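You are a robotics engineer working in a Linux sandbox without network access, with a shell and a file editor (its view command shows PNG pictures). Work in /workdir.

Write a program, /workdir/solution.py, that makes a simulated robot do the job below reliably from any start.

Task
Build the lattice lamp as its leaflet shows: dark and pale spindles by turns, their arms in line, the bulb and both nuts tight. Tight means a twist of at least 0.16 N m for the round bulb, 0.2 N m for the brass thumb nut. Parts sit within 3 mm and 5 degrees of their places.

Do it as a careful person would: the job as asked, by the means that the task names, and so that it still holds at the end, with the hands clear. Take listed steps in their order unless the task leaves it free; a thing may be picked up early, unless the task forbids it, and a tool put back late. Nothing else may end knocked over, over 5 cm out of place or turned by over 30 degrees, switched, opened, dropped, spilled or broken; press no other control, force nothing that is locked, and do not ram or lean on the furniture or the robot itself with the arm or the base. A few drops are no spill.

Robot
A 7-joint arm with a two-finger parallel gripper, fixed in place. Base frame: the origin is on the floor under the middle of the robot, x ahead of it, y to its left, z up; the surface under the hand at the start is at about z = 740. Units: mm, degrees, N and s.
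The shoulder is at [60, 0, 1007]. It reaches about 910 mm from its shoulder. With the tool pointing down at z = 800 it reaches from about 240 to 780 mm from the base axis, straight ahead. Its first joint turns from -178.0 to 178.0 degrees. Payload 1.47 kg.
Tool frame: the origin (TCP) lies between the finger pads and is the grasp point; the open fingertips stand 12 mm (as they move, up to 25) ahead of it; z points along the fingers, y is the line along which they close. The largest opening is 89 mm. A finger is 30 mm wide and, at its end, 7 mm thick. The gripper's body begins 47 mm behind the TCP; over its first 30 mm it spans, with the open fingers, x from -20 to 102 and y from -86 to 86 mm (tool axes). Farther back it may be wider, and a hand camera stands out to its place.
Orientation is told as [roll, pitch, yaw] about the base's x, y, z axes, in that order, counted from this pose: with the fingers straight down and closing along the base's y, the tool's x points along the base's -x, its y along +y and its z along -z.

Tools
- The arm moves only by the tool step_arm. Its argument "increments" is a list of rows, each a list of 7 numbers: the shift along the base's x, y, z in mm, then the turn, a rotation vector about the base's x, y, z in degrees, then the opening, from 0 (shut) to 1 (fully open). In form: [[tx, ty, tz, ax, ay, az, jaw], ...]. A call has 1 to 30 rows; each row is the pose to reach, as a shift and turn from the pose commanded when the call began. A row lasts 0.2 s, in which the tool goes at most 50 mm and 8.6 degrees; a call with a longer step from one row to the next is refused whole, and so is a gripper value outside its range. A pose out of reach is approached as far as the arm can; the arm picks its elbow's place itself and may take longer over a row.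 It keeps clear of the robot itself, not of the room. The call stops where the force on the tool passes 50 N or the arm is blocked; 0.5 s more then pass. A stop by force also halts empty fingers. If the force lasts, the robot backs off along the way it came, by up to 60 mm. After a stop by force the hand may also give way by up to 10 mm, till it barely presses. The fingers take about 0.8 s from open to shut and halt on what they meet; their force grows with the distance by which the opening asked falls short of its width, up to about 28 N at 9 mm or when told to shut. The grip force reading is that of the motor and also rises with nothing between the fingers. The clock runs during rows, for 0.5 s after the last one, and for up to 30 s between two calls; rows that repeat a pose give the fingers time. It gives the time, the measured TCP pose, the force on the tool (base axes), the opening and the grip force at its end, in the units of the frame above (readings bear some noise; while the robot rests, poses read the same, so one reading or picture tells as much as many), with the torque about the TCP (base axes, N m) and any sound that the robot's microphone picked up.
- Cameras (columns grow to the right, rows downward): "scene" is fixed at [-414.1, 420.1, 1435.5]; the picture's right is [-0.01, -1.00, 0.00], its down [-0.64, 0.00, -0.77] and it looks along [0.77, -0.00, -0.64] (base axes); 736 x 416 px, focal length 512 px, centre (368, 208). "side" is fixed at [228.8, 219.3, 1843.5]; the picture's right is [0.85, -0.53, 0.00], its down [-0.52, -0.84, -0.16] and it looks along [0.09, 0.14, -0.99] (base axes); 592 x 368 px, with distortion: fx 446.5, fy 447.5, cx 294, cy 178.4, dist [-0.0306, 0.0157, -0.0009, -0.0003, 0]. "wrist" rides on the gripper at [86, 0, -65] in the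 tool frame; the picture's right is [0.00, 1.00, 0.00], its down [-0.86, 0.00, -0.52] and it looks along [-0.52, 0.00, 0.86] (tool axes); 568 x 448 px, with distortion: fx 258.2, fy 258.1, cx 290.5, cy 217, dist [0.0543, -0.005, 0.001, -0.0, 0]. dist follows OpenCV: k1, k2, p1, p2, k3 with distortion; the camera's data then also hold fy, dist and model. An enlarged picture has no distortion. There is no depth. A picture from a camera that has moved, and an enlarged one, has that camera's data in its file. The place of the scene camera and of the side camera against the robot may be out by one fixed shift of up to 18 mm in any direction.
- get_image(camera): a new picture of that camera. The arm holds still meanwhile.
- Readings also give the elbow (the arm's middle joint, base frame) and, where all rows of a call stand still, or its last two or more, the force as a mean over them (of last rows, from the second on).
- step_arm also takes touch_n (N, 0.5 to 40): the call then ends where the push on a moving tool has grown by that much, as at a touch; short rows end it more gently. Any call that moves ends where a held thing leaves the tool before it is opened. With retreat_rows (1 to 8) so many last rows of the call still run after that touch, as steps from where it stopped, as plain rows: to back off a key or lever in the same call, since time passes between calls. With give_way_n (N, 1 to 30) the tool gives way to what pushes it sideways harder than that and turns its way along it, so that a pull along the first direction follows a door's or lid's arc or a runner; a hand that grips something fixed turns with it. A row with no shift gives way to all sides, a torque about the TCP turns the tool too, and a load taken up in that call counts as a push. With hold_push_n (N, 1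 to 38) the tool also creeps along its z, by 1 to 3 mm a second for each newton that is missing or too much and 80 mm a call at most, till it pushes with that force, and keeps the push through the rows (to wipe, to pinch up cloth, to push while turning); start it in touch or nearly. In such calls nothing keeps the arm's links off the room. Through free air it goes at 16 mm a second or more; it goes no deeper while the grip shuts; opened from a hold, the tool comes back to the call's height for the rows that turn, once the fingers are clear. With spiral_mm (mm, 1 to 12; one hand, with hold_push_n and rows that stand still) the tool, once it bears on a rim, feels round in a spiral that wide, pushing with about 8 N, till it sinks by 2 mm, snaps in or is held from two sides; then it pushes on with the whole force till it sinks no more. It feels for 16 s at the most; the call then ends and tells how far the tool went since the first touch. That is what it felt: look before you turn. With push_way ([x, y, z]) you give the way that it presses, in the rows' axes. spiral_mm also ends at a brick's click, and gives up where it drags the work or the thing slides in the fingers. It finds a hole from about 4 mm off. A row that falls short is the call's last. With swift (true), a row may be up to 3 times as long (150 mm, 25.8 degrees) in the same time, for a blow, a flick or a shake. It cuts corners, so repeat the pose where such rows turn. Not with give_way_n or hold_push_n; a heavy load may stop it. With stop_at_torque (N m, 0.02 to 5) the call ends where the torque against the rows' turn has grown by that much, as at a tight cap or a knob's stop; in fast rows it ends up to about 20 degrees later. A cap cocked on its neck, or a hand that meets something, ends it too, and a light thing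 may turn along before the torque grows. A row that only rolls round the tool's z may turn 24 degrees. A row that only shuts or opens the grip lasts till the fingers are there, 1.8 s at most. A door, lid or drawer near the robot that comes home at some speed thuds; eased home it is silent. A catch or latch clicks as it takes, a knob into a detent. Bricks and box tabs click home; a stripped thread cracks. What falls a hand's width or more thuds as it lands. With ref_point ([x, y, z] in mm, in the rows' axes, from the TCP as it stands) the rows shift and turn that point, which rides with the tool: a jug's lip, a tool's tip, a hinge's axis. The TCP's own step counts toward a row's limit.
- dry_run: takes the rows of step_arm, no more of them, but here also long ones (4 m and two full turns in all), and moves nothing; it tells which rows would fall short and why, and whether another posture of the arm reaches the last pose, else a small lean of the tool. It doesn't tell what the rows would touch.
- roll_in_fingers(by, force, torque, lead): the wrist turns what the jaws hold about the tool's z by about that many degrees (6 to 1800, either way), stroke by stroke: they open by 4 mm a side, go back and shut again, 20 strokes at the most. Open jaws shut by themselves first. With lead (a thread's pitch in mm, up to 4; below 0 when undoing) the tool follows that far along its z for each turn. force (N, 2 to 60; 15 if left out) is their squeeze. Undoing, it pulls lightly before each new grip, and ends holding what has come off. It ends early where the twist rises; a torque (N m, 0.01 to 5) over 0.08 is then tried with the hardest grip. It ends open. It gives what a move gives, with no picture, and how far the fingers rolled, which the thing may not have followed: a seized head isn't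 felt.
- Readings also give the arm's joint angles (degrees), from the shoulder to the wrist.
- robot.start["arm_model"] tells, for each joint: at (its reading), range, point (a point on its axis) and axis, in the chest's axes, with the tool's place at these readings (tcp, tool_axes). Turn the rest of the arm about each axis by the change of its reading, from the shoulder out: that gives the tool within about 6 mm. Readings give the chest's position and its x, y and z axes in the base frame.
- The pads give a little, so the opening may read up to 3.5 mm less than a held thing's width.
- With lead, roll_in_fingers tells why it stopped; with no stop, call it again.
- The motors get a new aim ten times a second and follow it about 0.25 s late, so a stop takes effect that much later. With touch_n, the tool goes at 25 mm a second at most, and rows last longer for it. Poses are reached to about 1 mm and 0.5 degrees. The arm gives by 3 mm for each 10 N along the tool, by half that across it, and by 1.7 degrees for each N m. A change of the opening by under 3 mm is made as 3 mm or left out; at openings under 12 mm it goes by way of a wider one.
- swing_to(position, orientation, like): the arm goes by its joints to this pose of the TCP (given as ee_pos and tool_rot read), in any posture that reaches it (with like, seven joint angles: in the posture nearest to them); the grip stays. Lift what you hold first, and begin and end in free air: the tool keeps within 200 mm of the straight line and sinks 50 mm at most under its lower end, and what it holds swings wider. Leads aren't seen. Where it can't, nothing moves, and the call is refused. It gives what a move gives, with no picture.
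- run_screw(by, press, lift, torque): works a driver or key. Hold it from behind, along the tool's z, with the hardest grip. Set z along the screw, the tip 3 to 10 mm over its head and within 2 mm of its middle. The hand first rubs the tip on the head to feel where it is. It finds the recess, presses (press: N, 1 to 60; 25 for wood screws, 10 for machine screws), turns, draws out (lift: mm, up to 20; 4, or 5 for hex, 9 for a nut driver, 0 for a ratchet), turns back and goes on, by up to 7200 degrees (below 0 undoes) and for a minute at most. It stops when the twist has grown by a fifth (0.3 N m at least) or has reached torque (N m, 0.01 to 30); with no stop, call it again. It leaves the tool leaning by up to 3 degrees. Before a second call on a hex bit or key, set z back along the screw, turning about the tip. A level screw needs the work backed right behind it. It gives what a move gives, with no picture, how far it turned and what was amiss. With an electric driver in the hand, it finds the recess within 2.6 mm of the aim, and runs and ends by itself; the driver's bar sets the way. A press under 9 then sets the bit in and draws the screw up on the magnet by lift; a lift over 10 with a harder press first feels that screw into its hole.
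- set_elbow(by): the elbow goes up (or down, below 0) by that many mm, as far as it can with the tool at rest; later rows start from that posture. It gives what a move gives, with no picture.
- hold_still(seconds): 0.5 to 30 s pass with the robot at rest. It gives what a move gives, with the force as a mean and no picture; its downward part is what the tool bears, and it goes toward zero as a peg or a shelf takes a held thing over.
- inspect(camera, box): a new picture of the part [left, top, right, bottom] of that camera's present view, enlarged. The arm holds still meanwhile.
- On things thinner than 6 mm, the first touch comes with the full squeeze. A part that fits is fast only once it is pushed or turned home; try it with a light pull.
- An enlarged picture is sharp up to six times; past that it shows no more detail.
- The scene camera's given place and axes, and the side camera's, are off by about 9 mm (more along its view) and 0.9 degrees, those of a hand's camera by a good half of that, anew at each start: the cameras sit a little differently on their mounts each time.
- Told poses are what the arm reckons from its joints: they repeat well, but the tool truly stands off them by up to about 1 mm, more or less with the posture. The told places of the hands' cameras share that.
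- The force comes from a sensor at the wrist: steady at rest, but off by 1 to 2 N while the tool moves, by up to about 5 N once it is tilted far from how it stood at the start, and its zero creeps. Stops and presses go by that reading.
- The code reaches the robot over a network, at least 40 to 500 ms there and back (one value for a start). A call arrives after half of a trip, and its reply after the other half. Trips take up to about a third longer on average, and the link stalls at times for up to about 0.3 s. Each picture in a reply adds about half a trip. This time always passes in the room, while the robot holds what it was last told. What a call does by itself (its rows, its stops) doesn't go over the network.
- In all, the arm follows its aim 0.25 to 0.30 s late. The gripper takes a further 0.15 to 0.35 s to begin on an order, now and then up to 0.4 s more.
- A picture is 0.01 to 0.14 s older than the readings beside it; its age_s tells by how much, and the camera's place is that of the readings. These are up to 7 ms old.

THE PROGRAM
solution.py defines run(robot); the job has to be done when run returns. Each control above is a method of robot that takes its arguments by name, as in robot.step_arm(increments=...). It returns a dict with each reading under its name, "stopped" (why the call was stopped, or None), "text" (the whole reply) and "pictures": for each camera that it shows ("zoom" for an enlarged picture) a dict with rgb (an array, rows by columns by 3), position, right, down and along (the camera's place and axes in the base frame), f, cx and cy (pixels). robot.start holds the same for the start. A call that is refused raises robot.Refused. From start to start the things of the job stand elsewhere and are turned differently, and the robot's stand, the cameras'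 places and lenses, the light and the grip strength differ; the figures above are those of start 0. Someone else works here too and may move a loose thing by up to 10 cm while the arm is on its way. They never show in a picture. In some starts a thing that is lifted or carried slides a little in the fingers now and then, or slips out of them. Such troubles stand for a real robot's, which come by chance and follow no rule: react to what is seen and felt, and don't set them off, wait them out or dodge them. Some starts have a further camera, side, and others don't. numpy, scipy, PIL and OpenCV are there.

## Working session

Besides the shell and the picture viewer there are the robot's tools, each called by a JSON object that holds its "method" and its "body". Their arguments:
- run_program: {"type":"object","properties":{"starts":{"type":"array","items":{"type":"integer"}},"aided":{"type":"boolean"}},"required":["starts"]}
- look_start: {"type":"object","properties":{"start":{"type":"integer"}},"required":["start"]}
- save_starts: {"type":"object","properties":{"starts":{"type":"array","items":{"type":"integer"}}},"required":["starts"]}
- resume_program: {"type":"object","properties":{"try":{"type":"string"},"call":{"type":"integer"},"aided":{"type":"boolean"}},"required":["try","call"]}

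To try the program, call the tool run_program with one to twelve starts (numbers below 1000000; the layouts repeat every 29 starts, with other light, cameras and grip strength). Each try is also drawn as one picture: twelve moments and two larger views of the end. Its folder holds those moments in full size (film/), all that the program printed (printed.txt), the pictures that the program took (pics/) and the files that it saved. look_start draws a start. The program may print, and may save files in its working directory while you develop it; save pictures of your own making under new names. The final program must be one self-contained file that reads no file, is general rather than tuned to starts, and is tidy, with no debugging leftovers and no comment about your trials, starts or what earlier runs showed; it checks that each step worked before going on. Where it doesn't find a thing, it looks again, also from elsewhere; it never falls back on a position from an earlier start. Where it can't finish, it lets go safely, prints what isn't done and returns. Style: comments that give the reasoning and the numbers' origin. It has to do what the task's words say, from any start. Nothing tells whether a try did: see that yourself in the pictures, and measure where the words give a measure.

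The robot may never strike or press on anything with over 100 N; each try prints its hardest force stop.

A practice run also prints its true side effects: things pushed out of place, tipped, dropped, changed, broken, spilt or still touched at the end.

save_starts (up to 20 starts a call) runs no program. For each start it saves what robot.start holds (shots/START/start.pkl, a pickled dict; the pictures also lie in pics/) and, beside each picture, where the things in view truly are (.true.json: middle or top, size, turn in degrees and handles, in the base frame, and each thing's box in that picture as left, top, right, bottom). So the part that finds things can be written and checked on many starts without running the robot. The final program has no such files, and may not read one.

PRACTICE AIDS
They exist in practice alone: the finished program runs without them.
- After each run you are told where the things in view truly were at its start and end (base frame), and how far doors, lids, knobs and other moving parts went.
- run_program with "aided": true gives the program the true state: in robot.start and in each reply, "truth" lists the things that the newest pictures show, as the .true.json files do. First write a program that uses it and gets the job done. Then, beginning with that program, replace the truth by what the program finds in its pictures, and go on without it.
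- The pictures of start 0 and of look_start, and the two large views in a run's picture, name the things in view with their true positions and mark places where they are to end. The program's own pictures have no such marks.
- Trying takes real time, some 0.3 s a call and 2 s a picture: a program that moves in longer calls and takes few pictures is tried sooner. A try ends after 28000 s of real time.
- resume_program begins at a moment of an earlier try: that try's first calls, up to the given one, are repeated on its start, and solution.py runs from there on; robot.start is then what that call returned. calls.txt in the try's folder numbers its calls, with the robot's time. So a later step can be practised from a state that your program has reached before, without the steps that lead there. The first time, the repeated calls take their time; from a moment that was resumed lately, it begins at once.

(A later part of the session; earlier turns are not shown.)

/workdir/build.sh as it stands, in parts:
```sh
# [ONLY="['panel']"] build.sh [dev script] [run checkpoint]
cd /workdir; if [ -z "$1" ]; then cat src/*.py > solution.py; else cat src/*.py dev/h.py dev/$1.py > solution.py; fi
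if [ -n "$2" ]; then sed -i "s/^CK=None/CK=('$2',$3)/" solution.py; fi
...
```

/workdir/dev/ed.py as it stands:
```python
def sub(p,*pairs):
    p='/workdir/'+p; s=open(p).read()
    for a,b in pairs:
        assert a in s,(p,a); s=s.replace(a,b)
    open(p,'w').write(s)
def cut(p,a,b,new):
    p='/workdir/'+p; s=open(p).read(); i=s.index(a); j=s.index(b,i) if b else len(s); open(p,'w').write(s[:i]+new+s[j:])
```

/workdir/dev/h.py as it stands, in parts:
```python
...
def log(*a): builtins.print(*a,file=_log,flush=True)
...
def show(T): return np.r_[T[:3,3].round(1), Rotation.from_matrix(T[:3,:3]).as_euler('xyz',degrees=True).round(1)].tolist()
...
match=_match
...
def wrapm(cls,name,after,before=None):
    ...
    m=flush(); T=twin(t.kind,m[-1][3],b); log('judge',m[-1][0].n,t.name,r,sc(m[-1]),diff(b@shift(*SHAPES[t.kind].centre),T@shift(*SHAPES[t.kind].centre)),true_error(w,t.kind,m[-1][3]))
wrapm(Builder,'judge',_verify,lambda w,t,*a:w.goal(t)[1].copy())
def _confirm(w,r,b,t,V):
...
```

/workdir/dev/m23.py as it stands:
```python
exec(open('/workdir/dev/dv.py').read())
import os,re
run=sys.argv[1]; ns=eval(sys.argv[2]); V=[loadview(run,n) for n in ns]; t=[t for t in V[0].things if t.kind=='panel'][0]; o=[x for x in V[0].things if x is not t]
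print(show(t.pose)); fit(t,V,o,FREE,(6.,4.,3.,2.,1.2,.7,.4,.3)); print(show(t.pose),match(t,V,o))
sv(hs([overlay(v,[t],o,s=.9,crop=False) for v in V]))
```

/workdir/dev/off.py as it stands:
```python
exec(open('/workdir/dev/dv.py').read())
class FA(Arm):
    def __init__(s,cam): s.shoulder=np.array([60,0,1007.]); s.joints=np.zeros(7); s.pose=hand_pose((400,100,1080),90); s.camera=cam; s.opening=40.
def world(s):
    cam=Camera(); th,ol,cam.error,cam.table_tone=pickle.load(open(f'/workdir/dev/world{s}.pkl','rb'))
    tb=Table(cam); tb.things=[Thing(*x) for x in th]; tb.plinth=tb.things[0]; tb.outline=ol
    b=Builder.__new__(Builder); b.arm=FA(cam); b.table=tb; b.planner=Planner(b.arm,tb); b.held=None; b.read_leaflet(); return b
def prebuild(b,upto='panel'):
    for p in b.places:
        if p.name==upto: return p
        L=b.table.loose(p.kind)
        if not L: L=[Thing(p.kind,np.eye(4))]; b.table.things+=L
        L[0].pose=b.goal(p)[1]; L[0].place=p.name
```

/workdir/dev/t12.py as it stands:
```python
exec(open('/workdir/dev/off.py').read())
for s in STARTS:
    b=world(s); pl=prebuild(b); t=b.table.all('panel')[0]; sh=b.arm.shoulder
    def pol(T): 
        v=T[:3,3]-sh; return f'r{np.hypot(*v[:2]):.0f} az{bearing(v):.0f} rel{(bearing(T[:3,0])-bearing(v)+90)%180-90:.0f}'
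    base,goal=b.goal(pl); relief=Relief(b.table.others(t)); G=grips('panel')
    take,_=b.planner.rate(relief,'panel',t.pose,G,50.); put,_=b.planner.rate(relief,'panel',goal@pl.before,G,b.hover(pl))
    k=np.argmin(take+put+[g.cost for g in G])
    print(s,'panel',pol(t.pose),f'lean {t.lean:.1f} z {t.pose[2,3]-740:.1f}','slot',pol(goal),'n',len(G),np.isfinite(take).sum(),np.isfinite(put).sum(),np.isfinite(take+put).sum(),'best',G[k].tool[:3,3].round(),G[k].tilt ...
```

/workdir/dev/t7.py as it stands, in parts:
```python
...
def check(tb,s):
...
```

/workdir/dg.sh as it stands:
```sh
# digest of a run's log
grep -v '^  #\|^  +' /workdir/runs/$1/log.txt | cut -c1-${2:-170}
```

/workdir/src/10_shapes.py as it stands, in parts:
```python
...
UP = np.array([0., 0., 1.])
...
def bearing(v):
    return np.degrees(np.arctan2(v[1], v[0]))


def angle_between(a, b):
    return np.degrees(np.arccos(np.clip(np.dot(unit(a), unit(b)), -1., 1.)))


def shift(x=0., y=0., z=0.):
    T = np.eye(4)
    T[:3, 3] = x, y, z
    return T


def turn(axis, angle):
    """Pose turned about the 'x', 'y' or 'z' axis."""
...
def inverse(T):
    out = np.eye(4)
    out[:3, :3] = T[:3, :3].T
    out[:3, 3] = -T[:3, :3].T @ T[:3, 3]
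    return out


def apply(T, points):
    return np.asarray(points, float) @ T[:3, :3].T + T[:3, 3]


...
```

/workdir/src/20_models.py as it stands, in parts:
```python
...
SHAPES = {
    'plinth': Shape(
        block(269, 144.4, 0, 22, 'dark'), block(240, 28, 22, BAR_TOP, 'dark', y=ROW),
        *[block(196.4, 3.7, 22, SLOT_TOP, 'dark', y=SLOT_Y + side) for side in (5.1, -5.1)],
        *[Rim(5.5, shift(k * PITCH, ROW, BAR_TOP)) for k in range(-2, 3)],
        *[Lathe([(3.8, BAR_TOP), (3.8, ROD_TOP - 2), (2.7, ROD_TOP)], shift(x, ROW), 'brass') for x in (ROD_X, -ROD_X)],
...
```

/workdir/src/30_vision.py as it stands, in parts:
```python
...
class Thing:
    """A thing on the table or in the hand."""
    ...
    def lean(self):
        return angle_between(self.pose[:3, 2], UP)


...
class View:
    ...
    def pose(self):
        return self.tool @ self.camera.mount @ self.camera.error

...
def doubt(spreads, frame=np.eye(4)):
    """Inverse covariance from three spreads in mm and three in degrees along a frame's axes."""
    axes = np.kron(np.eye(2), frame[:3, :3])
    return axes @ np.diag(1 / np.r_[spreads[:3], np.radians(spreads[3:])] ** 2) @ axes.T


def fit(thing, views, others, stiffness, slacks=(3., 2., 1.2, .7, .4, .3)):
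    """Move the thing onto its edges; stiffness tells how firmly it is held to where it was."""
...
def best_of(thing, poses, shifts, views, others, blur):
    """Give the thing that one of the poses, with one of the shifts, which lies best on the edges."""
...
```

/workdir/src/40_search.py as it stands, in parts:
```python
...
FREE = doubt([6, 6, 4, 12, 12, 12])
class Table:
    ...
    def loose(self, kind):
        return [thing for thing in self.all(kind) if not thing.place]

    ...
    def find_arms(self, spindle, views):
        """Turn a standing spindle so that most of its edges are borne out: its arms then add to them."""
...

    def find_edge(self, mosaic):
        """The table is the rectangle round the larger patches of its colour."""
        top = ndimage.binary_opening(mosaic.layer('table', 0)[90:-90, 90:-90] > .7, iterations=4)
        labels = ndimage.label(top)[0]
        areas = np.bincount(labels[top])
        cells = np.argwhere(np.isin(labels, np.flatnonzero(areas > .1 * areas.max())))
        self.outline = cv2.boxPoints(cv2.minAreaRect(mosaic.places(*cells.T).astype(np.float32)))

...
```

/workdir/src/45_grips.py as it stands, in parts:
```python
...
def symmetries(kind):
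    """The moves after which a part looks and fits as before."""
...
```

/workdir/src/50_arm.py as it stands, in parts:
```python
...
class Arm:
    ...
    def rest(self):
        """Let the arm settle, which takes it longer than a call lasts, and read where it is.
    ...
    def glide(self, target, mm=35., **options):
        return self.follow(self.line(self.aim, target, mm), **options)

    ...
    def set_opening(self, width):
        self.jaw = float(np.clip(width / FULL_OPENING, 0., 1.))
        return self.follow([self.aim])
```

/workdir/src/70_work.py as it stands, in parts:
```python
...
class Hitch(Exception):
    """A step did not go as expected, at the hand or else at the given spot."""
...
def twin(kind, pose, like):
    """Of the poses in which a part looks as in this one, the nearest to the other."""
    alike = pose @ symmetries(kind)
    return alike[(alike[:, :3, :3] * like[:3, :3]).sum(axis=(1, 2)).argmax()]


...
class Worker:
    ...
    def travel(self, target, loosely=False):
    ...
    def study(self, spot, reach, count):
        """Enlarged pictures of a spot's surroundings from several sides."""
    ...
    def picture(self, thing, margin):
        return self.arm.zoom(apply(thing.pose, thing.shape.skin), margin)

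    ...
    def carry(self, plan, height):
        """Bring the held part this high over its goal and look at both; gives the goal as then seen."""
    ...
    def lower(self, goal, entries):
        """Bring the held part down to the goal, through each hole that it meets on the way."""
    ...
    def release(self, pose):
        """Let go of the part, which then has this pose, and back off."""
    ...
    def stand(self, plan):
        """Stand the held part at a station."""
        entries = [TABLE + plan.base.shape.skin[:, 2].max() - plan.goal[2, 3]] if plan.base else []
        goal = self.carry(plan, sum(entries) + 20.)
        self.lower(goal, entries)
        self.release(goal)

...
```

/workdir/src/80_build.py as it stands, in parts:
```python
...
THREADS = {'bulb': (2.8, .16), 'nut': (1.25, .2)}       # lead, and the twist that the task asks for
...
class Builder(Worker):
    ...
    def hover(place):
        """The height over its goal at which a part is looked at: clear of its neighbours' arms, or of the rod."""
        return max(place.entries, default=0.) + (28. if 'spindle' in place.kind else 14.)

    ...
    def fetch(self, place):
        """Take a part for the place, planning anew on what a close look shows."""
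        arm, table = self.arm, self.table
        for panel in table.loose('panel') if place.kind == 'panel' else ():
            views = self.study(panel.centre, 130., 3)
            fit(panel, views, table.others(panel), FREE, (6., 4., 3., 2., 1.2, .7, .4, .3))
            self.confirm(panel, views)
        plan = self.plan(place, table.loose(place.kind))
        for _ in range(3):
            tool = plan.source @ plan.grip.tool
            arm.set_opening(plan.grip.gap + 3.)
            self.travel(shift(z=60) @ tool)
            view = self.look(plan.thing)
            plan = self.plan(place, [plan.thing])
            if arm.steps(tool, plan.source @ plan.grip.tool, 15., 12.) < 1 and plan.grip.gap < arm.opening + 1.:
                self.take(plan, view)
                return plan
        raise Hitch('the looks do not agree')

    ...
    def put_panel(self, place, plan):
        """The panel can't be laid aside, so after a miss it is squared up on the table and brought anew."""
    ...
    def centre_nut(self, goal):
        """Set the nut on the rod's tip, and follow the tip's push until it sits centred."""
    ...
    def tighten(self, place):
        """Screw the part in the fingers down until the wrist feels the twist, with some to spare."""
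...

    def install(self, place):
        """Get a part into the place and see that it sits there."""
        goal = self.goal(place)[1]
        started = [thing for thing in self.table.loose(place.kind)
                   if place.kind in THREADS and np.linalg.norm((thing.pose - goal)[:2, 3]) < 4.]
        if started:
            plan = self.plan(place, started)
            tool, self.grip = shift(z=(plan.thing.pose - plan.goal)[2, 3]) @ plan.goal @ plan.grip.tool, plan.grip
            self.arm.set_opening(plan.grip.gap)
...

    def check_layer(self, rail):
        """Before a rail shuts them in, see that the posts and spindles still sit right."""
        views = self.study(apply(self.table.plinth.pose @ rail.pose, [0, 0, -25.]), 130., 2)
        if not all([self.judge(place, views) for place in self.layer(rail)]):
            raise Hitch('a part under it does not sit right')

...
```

View /workdir/v/m.png

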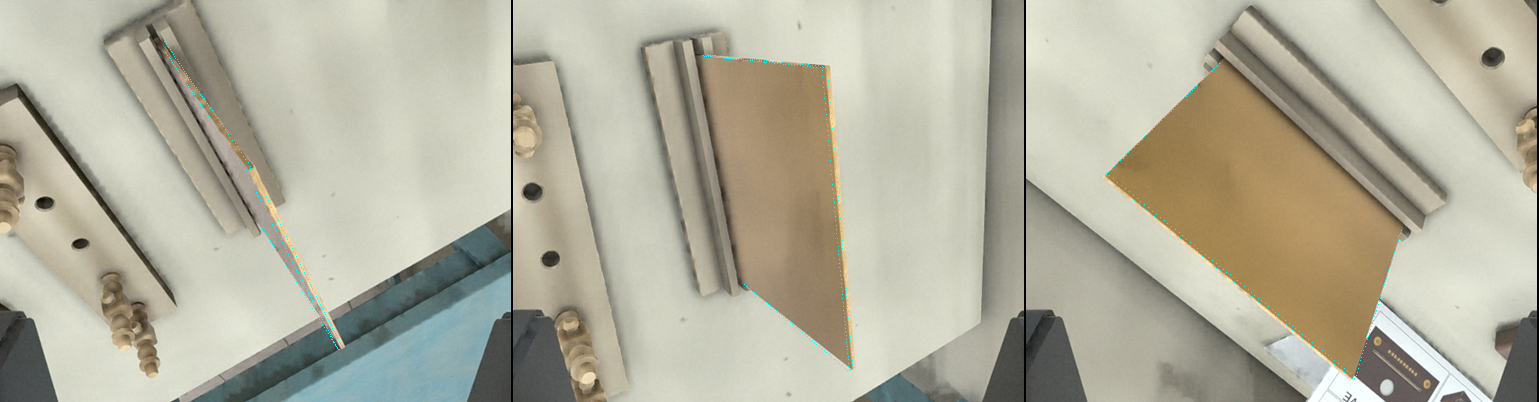

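```bash
cd /workdir && cat > /tmp/e.py <<'EOF'
exec(open('/workdir/dev/ed.py').read())
sub('src/40_search.py',("    def find_edge(",'''    def find_lean(self, panel, views):
        """A groove lets the panel lean by 3.5 degrees either way, and a fit may take one face's edges for the other's."""
        others, foot = self.others(panel), shift(*panel.pose[:3, 3]) @ turn('z', bearing(panel.pose[:3, 0]))
        trials = [Thing('panel', foot @ turn('x', lean)) for lean in (-3.5, -1.7, 0., 1.7, 3.5)]
        for trial in trials:
            fit(trial, views, others, FREE, (2., 1.5, 1., .7, .4, .3))
        panel.pose = max(trials, key=lambda trial: match(trial, views, others)[0]).pose

    def find_edge('''))
cut('src/80_build.py',"    def install(","    def check_layer(",'''    def right_panel(self, place):
        """The panel was let go leaning back; a finger's back pushes its top edge forward until it stands on its foot.

        It tips upright by itself from 3 mm short, and the slot's front wall keeps it from rocking on."""
        arm, table, goal = self.arm, self.table, self.goal(place)[1]
        backward = goal[:3, 1]
        # Half the panel, a finger and half the opening; the fingertips reach 4 mm under the top edge.
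        tool = shift(*(1.5 + 7. + arm.opening / 2) * backward + 8. * UP) @ twin('panel', goal, arm.pose @ self.in_hand) @ self.grip.tool
        for _ in range(3):
            arm.set_opening(self.grip.gap)
            self.travel(shift(*15. * backward + 25. * UP) @ tool)
            self.check(arm.glide(shift(*15. * backward) @ tool, 5., touch_n=4.))
            arm.glide(tool, .8, touch_n=4.)
            arm.rest()
            arm.glide(shift(*8. * backward + 8. * UP) @ tool, 2.)
            views = self.study(apply(goal, SHAPES['panel'].centre), 130., 3)
            panel = self.sight(place, views)
            if not panel or panel.pose[:3, 2] @ backward < np.sin(np.radians(1.5)):
                break
        return views

    def install(self, place):
        """Get a part into the place and see that it sits there."""
        goal = self.goal(place)[1]
        started = [thing for thing in self.table.loose(place.kind)
                   if place.kind in THREADS and np.linalg.norm((thing.pose - goal)[:2, 3]) < 4.]
        if started:
            plan = self.plan(place, started)
            tool, self.grip = shift(z=(plan.thing.pose - plan.goal)[2, 3]) @ plan.goal @ plan.grip.tool, plan.grip
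            self.arm.set_opening(plan.grip.gap)
            self.travel(shift(z=20.) @ tool)
            self.check(self.arm.glide(tool, 5., touch_n=6.))
        else:
            for _ in range(3):
                plan = self.fetch(place)
                if plan.final or place.kind == 'panel':
                    break
                self.stand(plan)
            else:
                raise Hitch('the part cannot be brought to a grip that fits')
            if place.kind == 'panel':
                self.put_panel(place, plan)
            elif place.kind == 'nut':
                self.centre_nut(self.carry(plan, self.hover(place)))
            else:
                self.lower(self.carry(plan, self.hover(place)), place.entries)
        if place.kind in THREADS:
            self.tighten(place)
        plan.thing.pose = self.goal(place)[1]
        self.release(plan.thing.pose)
        views = self.right_panel(place) if place.kind == 'panel' else [self.picture(plan.thing, 10.)]
        if not self.judge(place, views):
            raise Hitch('the part is not seen to sit right')

    def sight(self, place, views):
        """The part at or near the place as the pictures show it, if they show one."""
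        table, goal = self.table, self.goal(place)[1]
        thing = Thing(place.kind, goal)
        table.things = [other for other in table.things
                        if other.kind != thing.kind or np.linalg.norm(other.centre - thing.centre) > 20.]
        if place.kind == 'panel':
            table.find_lean(thing, views)
        else:
            best_of(thing, [goal], np.arange(0., 11., 1.5)[:, None] * UP, views, table.things, 1.)
            if 'spindle' in thing.kind and (len(views) > 1 or match(thing, views, table.things)[0] < .7):
                table.find_arms(thing, views)
            spreads = [.3, .3, 3., .1, .1, .1] if place.kind in THREADS else [1.5, 1.5, 1.5, 1.5, 1.5, 5.]
            fit(thing, views, table.things, doubt(spreads))
        if match(thing, views, table.things)[0] < .5:
            return None
        table.things.append(thing)
        return thing

    def judge(self, place, views):
        """Tell whether a part sits right at the place; one that only sits near it counts as loose."""
        thing, goal = self.sight(place, views), self.goal(place)[1]
        if not thing:
            return False
        # Within the task's 3 mm and 5 degrees, less what the pictures may be out by.  The panel is
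        # judged at its foot, as taking it out again would not cure a lean.
        mark, most = (np.zeros(3), 4.6) if place.kind == 'panel' else (thing.shape.centre, 3.2)
        seen = twin(thing.kind, thing.pose, goal)
        off = np.linalg.norm(apply(seen, mark) - apply(goal, mark))
        turned = angle_between(seen[:3, 0], goal[:3, 0]) if len(symmetries(thing.kind)) < 24 else 0.
        if off < 2.6 and max(turned, angle_between(seen[:3, 2], UP)) < most:
            if place.kind not in THREADS or place.name in self.tight:
                thing.place, thing.pose = place.name, goal
        return bool(thing.place)

''')
sub('src/80_build.py',("""(6., 4., 3., 2., 1.2, .7, .4, .3))
""","""(8., 6., 4., 3., 2.))
            table.find_lean(panel, views)
"""))
sub('dev/h.py',("wrapm(Builder,'judge'","""wrapm(Builder,'sight',lambda w,r,b,p,v:p.kind=='panel' and log('sight panel',r and show(inverse(w.goal(p)[1])@r.pose)))
wrapm(Builder,'judge'"""))
EOF
python3 /tmp/e.py && sed -i 's/print(show(t.pose),match(t,V,o))/tb=Table(V[0].camera); tb.things=V[0].things; tb.find_lean(t,V); print(show(t.pose),match(t,V,o))/' dev/m23.py && python3 dev/m23.py 021_start10 "(77,81,85)"; bash build.sh x6
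```

```text
[878.9, 128.8, 757.6, -1.16, 1.06, 133.74]
[873.4, 125.8, 752.3, 2.99, -0.04, 134.34] (np.float64(0.6894139597703828), 832)
```

{"method": "run_program", "body": {"starts": [1,2,4,10,14,19], "aided": true}}

```text
start 1: the program ran to its end; ended at 1974 s after 773 calls; force stops 0; side effects: none; picture: runs/022_start1/film.png
truly, at the start (base frame, mm): weighted lamp plinth middle [446.0, 311.0, 845.0], turned 57.0 degrees; dark spindle middle [161.0, 766.0, 780.0], turned -4.0 degrees; dark spindle middle [224.0, 646.0, 791.0], turned -45.0 degrees; dark spindle middle [258.0, 612.0, 791.0], turned -45.0 degrees; dark spindle middle [356.0, 605.0, 780.0], turned -82.0 degrees; dark spindle middle [326.0, 544.0, 791.0], turned -45.0 degrees; pale spindle middle [484.0, 150.0, 780.0], turned -77.0 degrees; pale spindle middle [520.0, 119.0, 780.0], turned -139.0 degrees; pale spindle middle [608.0, 113.0, 791.0], turned -45.0 degrees; pale spindle middle [642.0, 79.0, 791.0], turned -45.0 degrees; pale spindle middle [725.0, -11.0, 780.0], turned 87.0 degrees; bored post middle [299.0, 689.0, 771.0], turned -124.0 degrees; bored post middle [115.0, 527.0, 771.0], turned -176.0 degrees; bored post middle [114.0, 664.0, 771.0], turned -149.0 degrees; bored post middle [68.0, 594.0, 771.0], turned -170.0 degrees; middle rail middle [128.0, 353.0, 750.0], turned -40.0 degrees
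truly, at the end (base frame, mm): weighted lamp plinth middle [445.0, 312.0, 845.0], turned 57.0 degrees; dark spindle middle [461.0, 258.0, 895.0], turned 57.0 degrees; dark spindle middle [481.0, 288.0, 813.0], turned -123.0 degrees; dark spindle middle [442.0, 228.0, 813.0], turned 57.0 degrees; dark spindle middle [501.0, 318.0, 895.0], turned -123.0 degrees; dark spindle middle [520.0, 348.0, 813.0], turned 57.0 degrees; pale spindle middle [442.0, 228.0, 895.0], turned 57.0 degrees; pale spindle middle [481.0, 288.0, 895.0], turned -123.0 degrees; pale spindle middle [461.0, 258.0, 813.0], turned -123.0 degrees; pale spindle middle [521.0, 348.0, 895.0], turned -123.0 degrees; pale spindle middle [501.0, 318.0, 813.0], turned -123.0 degrees; bored post middle [538.0, 374.0, 895.0], turned -124.0 degrees; bored post middle [425.0, 202.0, 813.0], turned 166.0 degrees; bored post middle [425.0, 202.0, 895.0], turned -153.0 degrees; bored post middle [538.0, 374.0, 813.0], turned 173.0 degrees; middle rail middle [481.0, 288.0, 854.0], turned 57.0 degrees
undone []

start 2: the program ran to its end; ended at 1880 s after 814 calls; force stops 0; side effects: none; picture: runs/022_start2/film.png
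truly, at the start (base frame, mm): weighted lamp plinth middle [496.0, -54.0, 845.0], turned 0.0 degrees; dark spindle middle [438.0, 397.0, 780.0], turned -164.0 degrees; dark spindle middle [549.0, 336.0, 791.0], turned -79.0 degrees; dark spindle middle [558.0, 289.0, 791.0], turned -79.0 degrees; dark spindle middle [567.0, 242.0, 791.0], turned -79.0 degrees; dark spindle middle [576.0, 195.0, 791.0], turned -79.0 degrees; pale spindle middle [415.0, -189.0, 780.0], turned -147.0 degrees; pale spindle middle [477.0, -301.0, 791.0], turned -98.0 degrees; pale spindle middle [471.0, -349.0, 791.0], turned -98.0 degrees; pale spindle middle [464.0, -396.0, 791.0], turned -98.0 degrees; pale spindle middle [370.0, -495.0, 780.0], turned 82.0 degrees; bored post middle [275.0, 147.0, 771.0], turned -111.0 degrees; bored post middle [643.0, 97.0, 771.0], turned 136.0 degrees; bored post middle [406.0, 269.0, 771.0], turned 18.0 degrees; bored post middle [670.0, 332.0, 771.0], turned 90.0 degrees; middle rail middle [321.0, 244.0, 750.0], turned -90.0 degrees
truly, at the end (base frame, mm): weighted lamp plinth middle [495.0, -54.0, 845.0], turned 1.0 degrees; dark spindle middle [532.0, -96.0, 895.0], turned -179.0 degrees; dark spindle middle [568.0, -96.0, 813.0], turned 1.0 degrees; dark spindle middle [424.0, -97.0, 813.0], turned -180.0 degrees; dark spindle middle [496.0, -96.0, 813.0], turned -179.0 degrees; dark spindle middle [460.0, -97.0, 895.0], turned 1.0 degrees; pale spindle middle [532.0, -96.0, 813.0], turned 1.0 degrees; pale spindle middle [460.0, -97.0, 813.0], turned -179.0 degrees; pale spindle middle [496.0, -97.0, 895.0], turned 1.0 degrees; pale spindle middle [568.0, -96.0, 895.0], turned -179.0 degrees; pale spindle middle [424.0, -98.0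, 895.0], turned 176.0 degrees; bored post middle [393.0, -98.0, 813.0], turned -110.0 degrees; bored post middle [393.0, -98.0, 895.0], turned 138.0 degrees; bored post middle [599.0, -95.0, 813.0], turned 108.0 degrees; bored post middle [599.0, -95.0, 895.0], turned 91.0 degrees; middle rail middle [496.0, -97.0, 854.0], turned 1.0 degrees
lower spindle 2: the part is not seen to sit right
middle rail: a part under it does not sit right
upper spindle 5: the part is not seen to sit right
upper spindle 4: the part is not seen to sit right
undone []

start 4: the simulator could not run this start; take another

start 10: the program ran to its end; ended at 1821 s after 818 calls; force stops 0; side effects: none; picture: runs/022_start10/film.png
truly, at the start (base frame, mm): weighted lamp plinth middle [583.0, 282.0, 845.0], turned -137.0 degrees; dark spindle middle [376.0, 677.0, 780.0], turned 132.0 degrees; dark spindle middle [438.0, 619.0, 780.0], turned 174.0 degrees; dark spindle middle [397.0, 523.0, 791.0], turned -52.0 degrees; dark spindle middle [426.0, 485.0, 791.0], turned -52.0 degrees; dark spindle middle [489.0, 537.0, 780.0], turned -5.0 degrees; pale spindle middle [734.0, 95.0, 791.0], turned -50.0 degrees; pale spindle middle [670.0, 32.0, 780.0], turned 107.0 degrees; pale spindle middle [661.0, -22.0, 780.0], turned -27.0 degrees; pale spindle middle [827.0, -14.0, 791.0], turned -50.0 degrees; pale spindle middle [858.0, -51.0, 791.0], turned -50.0 degrees; bored post middle [232.0, 646.0, 771.0], turned 76.0 degrees; bored post middle [173.0, 532.0, 783.0], turned 122.0 degrees; bored post middle [289.0, 204.0, 771.0], turned 88.0 degrees; bored post middle [407.0, 308.0, 771.0], turned -65.0 degrees; middle rail middle [174.0, 424.0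, 750.0], turned 139.0 degrees
truly, at the end (base frame, mm): weighted lamp plinth middle [583.0, 282.0, 845.0], turned -137.0 degrees; dark spindle middle [527.0, 288.0, 895.0], turned -137.0 degrees; dark spindle middle [580.0, 337.0, 895.0], turned -137.0 degrees; dark spindle middle [554.0, 313.0, 813.0], turned 43.0 degrees; dark spindle middle [607.0, 362.0, 813.0], turned -138.0 degrees; dark spindle middle [501.0, 264.0, 813.0], turned -137.0 degrees; pale spindle middle [607.0, 362.0, 895.0], turned 43.0 degrees; pale spindle middle [580.0, 337.0, 813.0], turned -137.0 degrees; pale spindle middle [528.0, 289.0, 813.0], turned 43.0 degrees; pale spindle middle [501.0, 264.0, 895.0], turned -137.0 degrees; pale spindle middle [554.0, 313.0, 895.0], turned 43.0 degrees; bored post middle [478.0, 243.0, 813.0], turned 74.0 degrees; bored post middle [629.0, 383.0, 895.0], turned 136.0 degrees; bored post middle [630.0, 384.0, 813.0], turned 39.0 degrees; bored post middle [478.0, 243.0, 895.0], turned -59.0 degrees; middle rail middle [554.0, 313.0, 854.0], turned -137.0 degrees
upper spindle 4: the part slipped out
undone []

start 14: the program ran to its end; ended at 1974 s after 881 calls; force stops 0; side effects: none; picture: runs/022_start14/film.png
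truly, at the start (base frame, mm): weighted lamp plinth middle [575.0, 287.0, 845.0], turned -38.0 degrees; dark spindle middle [252.0, 663.0, 780.0], turned 6.0 degrees; dark spindle middle [351.0, 696.0, 780.0], turned -144.0 degrees; dark spindle middle [445.0, 644.0, 780.0], turned 153.0 degrees; dark spindle middle [443.0, 509.0, 791.0], turned -46.0 degrees; dark spindle middle [510.0, 541.0, 780.0], turned 162.0 degrees; pale spindle middle [678.0, 99.0, 791.0], turned -36.0 degrees; pale spindle middle [717.0, 71.0, 791.0], turned -36.0 degrees; pale spindle middle [756.0, 43.0, 791.0], turned -36.0 degrees; pale spindle middle [794.0, 15.0, 791.0], turned -36.0 degrees; pale spindle middle [919.0, 1.0, 780.0], turned 162.0 degrees; bored post middle [308.0, 583.0, 764.0], turned -29.0 degrees; bored post middle [292.0, 412.0, 771.0], turned 31.0 degrees; bored post middle [466.0, 209.0, 771.0], turned -105.0 degrees; bored post middle [658.0, 385.0, 771.0], turned -109.0 degrees; middle rail middle [287.0, 278.0, 750.0], turned 135.0 degrees
truly, at the end (base frame, mm): weighted lamp plinth middle [576.0, 287.0, 845.0], turned -38.0 degrees; dark spindle middle [549.0, 254.0, 813.0], turned -38.0 degrees; dark spindle middle [578.0, 232.0, 895.0], turned 142.0 degrees; dark spindle middle [521.0, 276.0, 895.0], turned 142.0 degrees; dark spindle middle [606.0, 210.0, 813.0], turned 142.0 degrees; dark spindle middle [493.0, 298.0, 813.0], turned -38.0 degrees; pale spindle middle [521.0, 276.0, 813.0], turned -38.0 degrees; pale spindle middle [578.0, 232.0, 813.0], turned 142.0 degrees; pale spindle middle [606.0, 209.0, 895.0], turned -38.0 degrees; pale spindle middle [492.0, 298.0, 895.0], turned 142.0 degrees; pale spindle middle [549.0, 254.0, 895.0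], turned -38.0 degrees; bored post middle [631.0, 190.0, 895.0], turned 57.0 degrees; bored post middle [468.0, 317.0, 813.0], turned 8.0 degrees; bored post middle [631.0, 190.0, 813.0], turned -128.0 degrees; bored post middle [468.0, 317.0, 895.0], turned -91.0 degrees; middle rail middle [549.0, 254.0, 854.0], turned 142.0 degrees
upper right post: the part is not seen to sit right
upper spindle 2: the part does not go home
upper spindle 2: the part is not seen to sit right
undone []

start 19: the program ran to its end; ended at 599 s after 366 calls; force stops 0; side effects: none; picture: runs/022_start19/film.png
truly, at the start (base frame, mm): weighted lamp plinth middle [520.0, 300.0, 845.0], turned -32.0 degrees; dark spindle middle [279.0, 630.0, 791.0], turned -42.0 degrees; dark spindle middle [359.0, 666.0, 780.0], turned 67.0 degrees; dark spindle middle [396.0, 646.0, 780.0], turned 32.0 degrees; dark spindle middle [386.0, 533.0, 791.0], turned -42.0 degrees; dark spindle middle [506.0, 520.0, 780.0], turned -43.0 degrees; pale spindle middle [644.0, 148.0, 791.0], turned -51.0 degrees; pale spindle middle [674.0, 110.0, 791.0], turned -51.0 degrees; pale spindle middle [704.0, 73.0, 791.0], turned -51.0 degrees; pale spindle middle [734.0, 36.0, 791.0], turned -51.0 degrees; pale spindle middle [764.0, -2.0, 791.0], turned -51.0 degrees; bored post middle [204.0, 687.0, 771.0], turned 44.0 degrees; bored post middle [327.0, 444.0, 783.0], turned -31.0 degrees; bored post middle [292.0, 302.0, 771.0], turned -144.0 degrees; bored post middle [210.0, 602.0, 771.0], turned 29.0 degrees; middle rail middle [209.0, 456.0, 750.0], turned 137.0 degrees
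truly, at the end (base frame, mm): weighted lamp plinth middle [520.0, 300.0, 845.0], turned -32.0 degrees; dark spindle middle [279.0, 630.0, 791.0], turned -42.0 degrees; dark spindle middle [359.0, 666.0, 780.0], turned 67.0 degrees; dark spindle middle [396.0, 646.0, 780.0], turned 32.0 degrees; dark spindle middle [386.0, 533.0, 791.0], turned -42.0 degrees; dark spindle middle [506.0, 520.0, 780.0], turned -43.0 degrees; pale spindle middle [644.0, 148.0, 791.0], turned -51.0 degrees; pale spindle middle [674.0, 110.0, 791.0], turned -51.0 degrees; pale spindle middle [704.0, 73.0, 791.0], turned -51.0 degrees; pale spindle middle [734.0, 36.0, 791.0], turned -51.0 degrees; pale spindle middle [764.0, -2.0, 791.0], turned -51.0 degrees; bored post middle [204.0, 687.0, 771.0], turned 44.0 degrees; bored post middle [327.0, 444.0, 783.0], turned -31.0 degrees; bored post middle [292.0, 302.0, 771.0], turned -144.0 degrees; bored post middle [210.0, 602.0, 771.0], turned 29.0 degrees; middle rail middle [209.0, 456.0, 750.0], turned 137.0 degrees
bulb: the part does not go in
setting the bulb aside: the part does not go in
bulb: no grip has room
bulb: no grip has room
undone ['bulb', 'lower left post', 'lower right post', 'lower spindle 5', 'lower spindle 1', 'lower spindle 4', 'lower spindle 3', 'lower spindle 2', 'middle rail', 'upper left post', 'upper right post', 'upper spindle 5', 'upper spindle 1', 'upper spindle 4', 'upper spindle 3', 'upper spindle 2', 'top rail', 'left nut', 'right nut', 'panel']
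```

```bash
cd /workdir; ls runs | tail -7
bash dg.sh 022_start19 160 | grep -v 'rejected' | head -24; echo; bash dg.sh 022_start1 140 | grep -v 'rejected\|^plan\|^refit\|CHECKP\|^look\|^take' | cut -c1-125
```

```text
021_start4
022_start1
022_start10
022_start14
022_start19
022_start2
022_start4
recognise 198s missing {} gone []
CHECKPOINT 70 BUILD bulb t 87.2
plan bulb cost 6.7 tilt 48 final False take [596.5, 43.6, 774.7, 178.7, -24.7, -8.2] put [689.2, -53.5, 808.3, 180.0, 48.0, -90.0] 0.1s
look 74 bulb 0.79/255 [-0.3, -1.2, -2.7, 0.5, 5.4, -1.4] 
plan bulb cost 6.2 tilt 48 final False take [599.2, 43.5, 777.3, 178.3, -19.3, -9.4] put [689.2, -53.5, 808.3, 180.0, 48.0, -90.0] 0.0s
take 78 0.78/522 [0.1, 0.0, -0.0, -0.2, -1.0, -0.0]  w 44.4
in hand 86 0.62/190 0.73/185 [-0.0, 1.6, -0.1, -0.0, -0.0, 0.0]  
refit holder 0.78/296 [0.3, 0.3, 0.4, 0.0, -0.0, 0.0]
lowered [0.4, 0.0, -0.3] calls 5
plan bulb cost 0.1 tilt 0 final True take [689.5, -44.8, 812.5, -180.0, 0.0, -90.0] put [540.6, 334.8, 870.4, 180.0, 0.0, -92.2] 0.1s
look 98 bulb 0.76/225 [0.3, -1.9, 0.1, -0.0, 0.0, 0.0] 
plan bulb cost 0.0 tilt 0 final True take [689.8, -46.6, 812.6, -180.0, -0.0, -90.0] put [540.6, 334.8, 870.4, 180.0, 0.0, -92.2] 0.0s
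take 102 0.77/492 [-0.1, -0.3, 0.7, 0.0, 0.0, -0.0]  w 43.9
in hand 111 0.47/294 0.66/222 [0.4, 12.3, 1.9, 12.9, -0.5, 0.0] ACCEPTED 
refit plinth 0.83/143 [-0.3, -0.6, -0.1, -0.0, -0.0, -0.1]
lowered [3.7, 0.5, 9.1] calls 47
PRINT bulb: the part does not go in
CHECKPOINT 158 RECOVER bulb t 235.7
TRUTH [(' plinth', [520.0, 300.0, 845.0], 0), ('spindle', [506.0, 520.0, 780.0], 0), ('spindle', [644.0, 148.0, 791.0], 0)]
in hand 164 0.58/230 0.72/180 [0.0, 8.9, 1.7, 8.9, -0.0, 0.0] ACCEPTED 
refit holder 0.76/243 [-1.1, 0.3, -0.2, -0.0, -0.0, 0.0]
lowered [3.7, -1.2, 14.8] calls 51
PRINT setting the bulb aside: the part does not go in
refit plinth 0.77/5521 [0.1, 0.6, -0.3, 0.0, 0.0, 0.1]

recognise 255s missing {} gone []
in hand 85 0.62/224 0.65/222 [0.1, 2.1, -0.2, 0.8, -0.0, 0.0]  
lowered [0.9, 0.1, 0.6] calls 5
in hand 110 0.62/283 0.70/290 [-0.9, 2.1, 0.5, 2.3, 1.1, -0.0]  
lowered [0.1, -0.9, 1.4] calls 4
    TEXT fingers rolled: 360.0 | strokes: 3
    TEXT fingers rolled: 360.0 | strokes: 3
    TEXT fingers rolled: 309.0 | strokes: 4 | stopped: the twist at the wrist rose to the torque asked for
judge 122 bulb True 0.69/224 [0.4, 0.6, -0.2, -0.0, 0.0, 0.0] 
in hand 140 0.75/370 0.75/371 [-0.2, -0.0, -0.1, 0.0, -0.1, 0.0]  TRUE [0.1, -0.3, -0.8] tilt 0 vs 0.4
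lowered [0.1, -0.0, -0.3] calls 6
judge 151 lower left post True 0.89/661 [0.0, 0.1, -0.2, 0.1, 0.2, 0.0] TRUE [-0.5, -0.2, -0.1] tilt 0 vs 0.2
in hand 170 0.79/368 0.79/366 [0.3, -0.2, -0.0, 0.1, 0.2, 0.0]  TRUE [-0.0, 0.8, -0.3] tilt 0 vs 0.1
lowered [0.3, 0.4, -0.1] calls 6
judge 181 lower right post True 0.91/662 [0.0, 0.1, 0.0, -0.0, -0.2, 0.0] TRUE [0.1, 0.0, -0.4] tilt 0 vs 0.2
in hand 199 0.77/454 0.78/454 [0.0, 0.0, 0.0, -0.0, 0.0, -0.0]  TRUE [-0.1, -0.2, -0.7] tilt 0 vs 0.1 yaw 0.1
lowered [0.3, 0.3, -0.3] calls 4
judge 208 lower spindle 5 True 0.84/559 [-0.3, -0.1, -0.1, 0.2, -0.1, 0.1] TRUE [-0.6, 0.2, -0.1] tilt 0 vs 0.2 yaw 0.1
in hand 227 0.72/450 0.72/450 [-0.1, -0.2, 0.0, -0.2, 0.1, 0.0]  TRUE [0.1, 0.4, -0.1] tilt 0 vs 0.2 yaw 0.2
lowered [-0.1, 0.2, -0.1] calls 4
judge 236 lower spindle 1 True 0.82/528 [-0.4, 0.3, -0.4, 0.2, 0.1, 0.3] TRUE [-0.4, -0.4, 0.4] tilt 0 vs 0.2 yaw -0.1
in hand 256 0.79/448 0.79/448 [-0.0, 0.0, -0.1, -0.0, 0.0, 0.0]  TRUE [-0.5, 0.2, 0.1] tilt 0 vs 0.2 yaw 0.2
lowered [0.1, -0.0, 0.3] calls 4
judge 265 lower spindle 4 True 0.82/502 [-0.1, -0.7, 1.3, 0.4, -0.3, 0.4] TRUE [0.2, 1.3, -1.2] tilt 0 vs 0.5 yaw -0.2
in hand 286 0.73/438 0.76/438 [-0.2, -0.3, -0.3, -0.0, 0.1, 0.0]  TRUE [-0.5, -0.6, -1.1] tilt 0 vs 0.2 yaw -0.0
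lowered [0.7, 0.7, 0.6] calls 4
judge 295 lower spindle 3 True 0.82/419 [0.5, 0.4, 0.1, -0.0, 0.2, 0.2] TRUE [-0.5, -0.5, 0.0] tilt 0 vs 0.2 yaw -0.0
in hand 314 0.76/440 0.76/440 [-0.0, -0.1, -0.1, -0.1, -0.0, -0.0]  TRUE [-0.6, -0.1, -1.1] tilt 0 vs 0.2 yaw -0.2
lowered [-0.0, 0.4, 0.5] calls 4
judge 323 lower spindle 2 True 0.82/334 [0.3, 1.0, 1.5, -0.6, 0.3, 0.7] TRUE [-0.7, -1.1, -1.2] tilt 0 vs 0.7 yaw -0.5
judge 332 lower spindle 2 True 0.65/499 [-0.7, -0.1, 0.5, 0.0, 0.1, 0.4] TRUE [0.3, -0.0, -0.2] tilt 0 vs 0.1 yaw -0.2
judge 332 lower spindle 3 True 0.56/516 [-0.1, -0.2, 0.5, -0.0, -0.2, 0.1] TRUE [-0.1, -0.1, -0.2] tilt 0 vs 0.2 yaw 0.1
judge 332 lower spindle 4 True 0.67/497 [-0.1, 0.2, 0.6, -0.1, -0.2, 0.9] TRUE [0.2, 0.4, -0.3] tilt 0 vs 0.2 yaw -0.7
judge 332 lower spindle 1 True 0.64/494 [-0.5, 0.3, 0.4, -0.1, -0.0, 0.8] TRUE [-0.2, -0.4, -0.1] tilt 0 vs 0.1 yaw -0.6
judge 332 lower spindle 5 True 0.61/501 [-0.0, 0.7, 0.4, 0.1, -0.1, 1.4] TRUE [-0.5, -0.2, -0.1] tilt 0 vs 0.1 yaw -1.2
judge 332 lower right post True 0.68/386 [0.3, -0.2, 0.9, -0.1, -0.2, -0.0] TRUE [0.2, -0.1, -0.6] tilt 0 vs 0.2
judge 332 lower left post True 0.73/388 [0.0, 0.2, 0.8, 0.2, 0.1, 0.0] TRUE [0.3, -0.2, -0.6] tilt 0 vs 0.2
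in hand 349 0.68/259 0.72/259 [0.3, 0.5, 0.0, -0.3, 0.2, 0.0]  TRUE [-0.0, -0.4, -0.6] tilt 0 vs 0.1 yaw 0.5
lowered [0.1, 0.2, 0.9] calls 7
judge 361 middle rail True 0.68/372 [0.4, 0.2, 0.9, 0.1, -0.2, 0.2] TRUE [-0.6, -0.6, -0.6] tilt 0 vs 0.2 yaw -0.0
in hand 379 0.82/532 0.84/537 [0.1, 0.2, 0.2, -0.2, 0.1, 0.0]  TRUE [-0.6, -0.1, 0.0] tilt 0 vs 0.1
lowered [0.7, 0.8, 0.4] calls 5
judge 389 upper left post True 0.82/592 [0.6, 0.5, 0.8, -0.0, 0.2, -0.0] TRUE [-0.4, -0.6, -0.6] tilt 0 vs 0.2
in hand 407 0.69/462 0.78/467 [-0.1, -0.1, 0.4, -0.1, 0.0, 0.0]  TRUE [-0.6, -0.6, -1.4] tilt 0 vs 0.2
lowered [0.7, 0.8, 0.9] calls 5
judge 417 upper right post True 0.81/588 [0.5, 1.0, 1.6, -0.2, 0.2, 0.0] TRUE [-0.4, -0.9, -1.3] tilt 0 vs 0.2
in hand 437 0.73/401 0.73/404 [0.0, 0.1, 0.3, -0.2, 0.2, 0.0]  TRUE [-0.2, 0.1, -0.4] tilt 0 vs 0.2 yaw -0.0
lowered [0.7, 0.5, 0.5] calls 4
judge 446 upper spindle 5 True 0.83/269 [0.4, 0.7, 1.0, -0.2, 0.5, 0.3] TRUE [-0.5, -0.5, -0.8] tilt 0 vs 0.6 yaw -0.3
in hand 465 0.72/443 0.71/437 [-0.2, -0.2, -0.2, 0.2, -0.1, -0.0]  TRUE [-0.7, -0.9, -0.8] tilt 0 vs 0.2 yaw 0.1
lowered [0.4, 1.1, 0.3] calls 4
judge 474 upper spindle 1 True 0.84/542 [0.4, 1.3, 1.0, -0.3, 0.2, 0.1] TRUE [-0.1, -0.5, -0.7] tilt 0 vs 0.4 yaw -0.0
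in hand 493 0.76/432 0.77/432 [0.0, -0.0, 0.1, -0.1, 0.1, -0.0]  TRUE [-0.4, 0.1, -0.1] tilt 0 vs 0.1 yaw -0.1
lowered [0.4, 0.5, 0.2] calls 4
judge 502 upper spindle 4 True 0.85/324 [0.2, -0.1, -0.1, -0.4, 0.3, -0.6] TRUE [0.3, 0.3, 0.4] tilt 0 vs 0.5 yaw 0.7
in hand 521 0.76/439 0.76/439 [-0.0, -0.0, -0.1, 0.1, -0.0, -0.0]  TRUE [-0.7, -0.6, -0.1] tilt 0 vs 0.2 yaw 0.2
lowered [0.5, 0.4, 0.4] calls 4
judge 530 upper spindle 3 True 0.84/328 [0.7, 0.6, 0.8, -0.1, 0.2, 1.4] TRUE [-0.3, -0.3, -0.6] tilt 0 vs 0.2 yaw -1.4
in hand 552 0.83/361 0.84/361 [0.1, 0.2, 0.6, 0.1, 0.1, -0.0]  TRUE [-1.1, -0.1, -1.4] tilt 1 vs 0.4 yaw 0.2
lowered [0.5, 0.1, 0.6] calls 4
in hand 577 0.77/438 0.79/473 [0.0, -0.1, -0.1, 0.1, 0.0, 0.0]  TRUE [-0.6, -0.6, -0.5] tilt 0 vs 0.2 yaw 0.2
lowered [0.4, 0.8, 0.1] calls 4
judge 586 upper spindle 2 True 0.86/330 [-0.0, 0.2, -0.0, -0.2, 0.2, -0.1] TRUE [-0.1, 0.4, 0.3] tilt 0 vs 0.3 yaw 0.2
judge 595 upper spindle 2 True 0.60/492 [-0.3, 0.7, 0.2, 0.1, -0.2, 0.2] TRUE [0.1, -0.2, 0.1] tilt 0 vs 0.2 yaw -0.1
judge 595 upper spindle 3 True 0.63/493 [-0.1, 0.4, 0.4, 0.2, 0.0, -0.6] TRUE [0.3, 0.0, -0.1] tilt 0 vs 0.2 yaw 0.6
judge 595 upper spindle 4 True 0.58/493 [0.3, 0.6, 0.3, 0.2, -0.0, 0.7] TRUE [0.2, -0.3, -0.1] tilt 0 vs 0.2 yaw -0.7
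judge 595 upper spindle 1 True 0.66/497 [-0.1, 0.6, 0.3, 0.1, -0.2, 0.1] TRUE [0.6, 0.2, -0.0] tilt 0 vs 0.2 yaw 0.0
judge 595 upper spindle 5 True 0.61/499 [0.1, 0.2, 0.3, 0.1, 0.1, -0.0] TRUE [-0.2, -0.1, -0.0] tilt 0 vs 0.1 yaw 0.1
judge 595 upper right post True 0.69/383 [0.0, 0.6, 0.8, 0.3, 0.4, 0.0] TRUE [0.1, -0.5, -0.6] tilt 0 vs 0.4
judge 595 upper left post True 0.71/380 [0.5, 0.7, 0.6, 0.0, -0.4, -0.0] TRUE [0.4, -0.1, -0.3] tilt 0 vs 0.4
in hand 611 0.74/544 0.75/544 [0.2, 0.1, 0.1, -0.1, 0.0, 0.0]  
lowered [0.6, 0.3, 0.4] calls 6
judge 622 top rail True 0.84/624 [0.2, 0.2, 0.1, -0.1, 0.2, -0.2] 
in hand 639 0.86/212 0.86/212 [-0.1, -0.1, -0.1, 0.1, -0.1, -0.0]  
lowered [-0.2, 0.2, 1.0] calls 3
lowered [0.1, 0.4, 1.0] calls 2
lowered [0.5, 0.7, 0.9] calls 2
lowered [1.1, 0.7, 1.1] calls 2
    TEXT fingers rolled: 360.0 | strokes: 3
    TEXT fingers rolled: 360.0 | strokes: 3
    TEXT fingers rolled: 360.0 | strokes: 3
    TEXT fingers rolled: 360.0 | strokes: 3
    TEXT fingers rolled: 360.0 | strokes: 3
    TEXT fingers rolled: 360.0 | strokes: 3
    TEXT fingers rolled: 360.0 | strokes: 6
    TEXT fingers rolled: 1.0 | strokes: 2 | stopped: the twist at the wrist rose to the torque asked for
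judge 664 left nut True 0.98/342 [-0.1, 0.4, 0.3, -0.0, 0.0, 0.0] 
in hand 683 0.88/212 0.88/213 [-0.0, 0.2, -0.3, -0.2, 0.0, -0.0]  
lowered [0.0, 0.1, 0.7] calls 3
    TEXT fingers rolled: 360.0 | strokes: 3
    TEXT fingers rolled: 360.0 | strokes: 3
    TEXT fingers rolled: 360.0 | strokes: 3
    TEXT fingers rolled: 360.0 | strokes: 3
    TEXT fingers rolled: 360.0 | strokes: 3
    TEXT fingers rolled: 360.0 | strokes: 3
    TEXT fingers rolled: 272.0 | strokes: 7 | stopped: the twist at the wrist rose to the torque asked for
judge 698 right nut True 0.98/326 [0.0, -0.2, 0.6, 0.0, -0.0, -0.0] 
confirm panel 0.75/972 [658.3, 204.6, 753.3, 3.7, 0.2, 145.4]
along panel 730 0.78/250 change in panel axes [0.0, 0.1, -0.0, 0.1, 0.0, -0.0]
sight panel [-0.3, 0.2, 0.5, 0.2, -0.1, 0.0]
sight panel [-0.3, 0.2, 0.5, 0.2, -0.1, 0.0]
judge 771 panel True 0.78/617 [-0.2, -0.5, 0.5, 0.2, 0.1, 0.0] 
PRINT undone []
```

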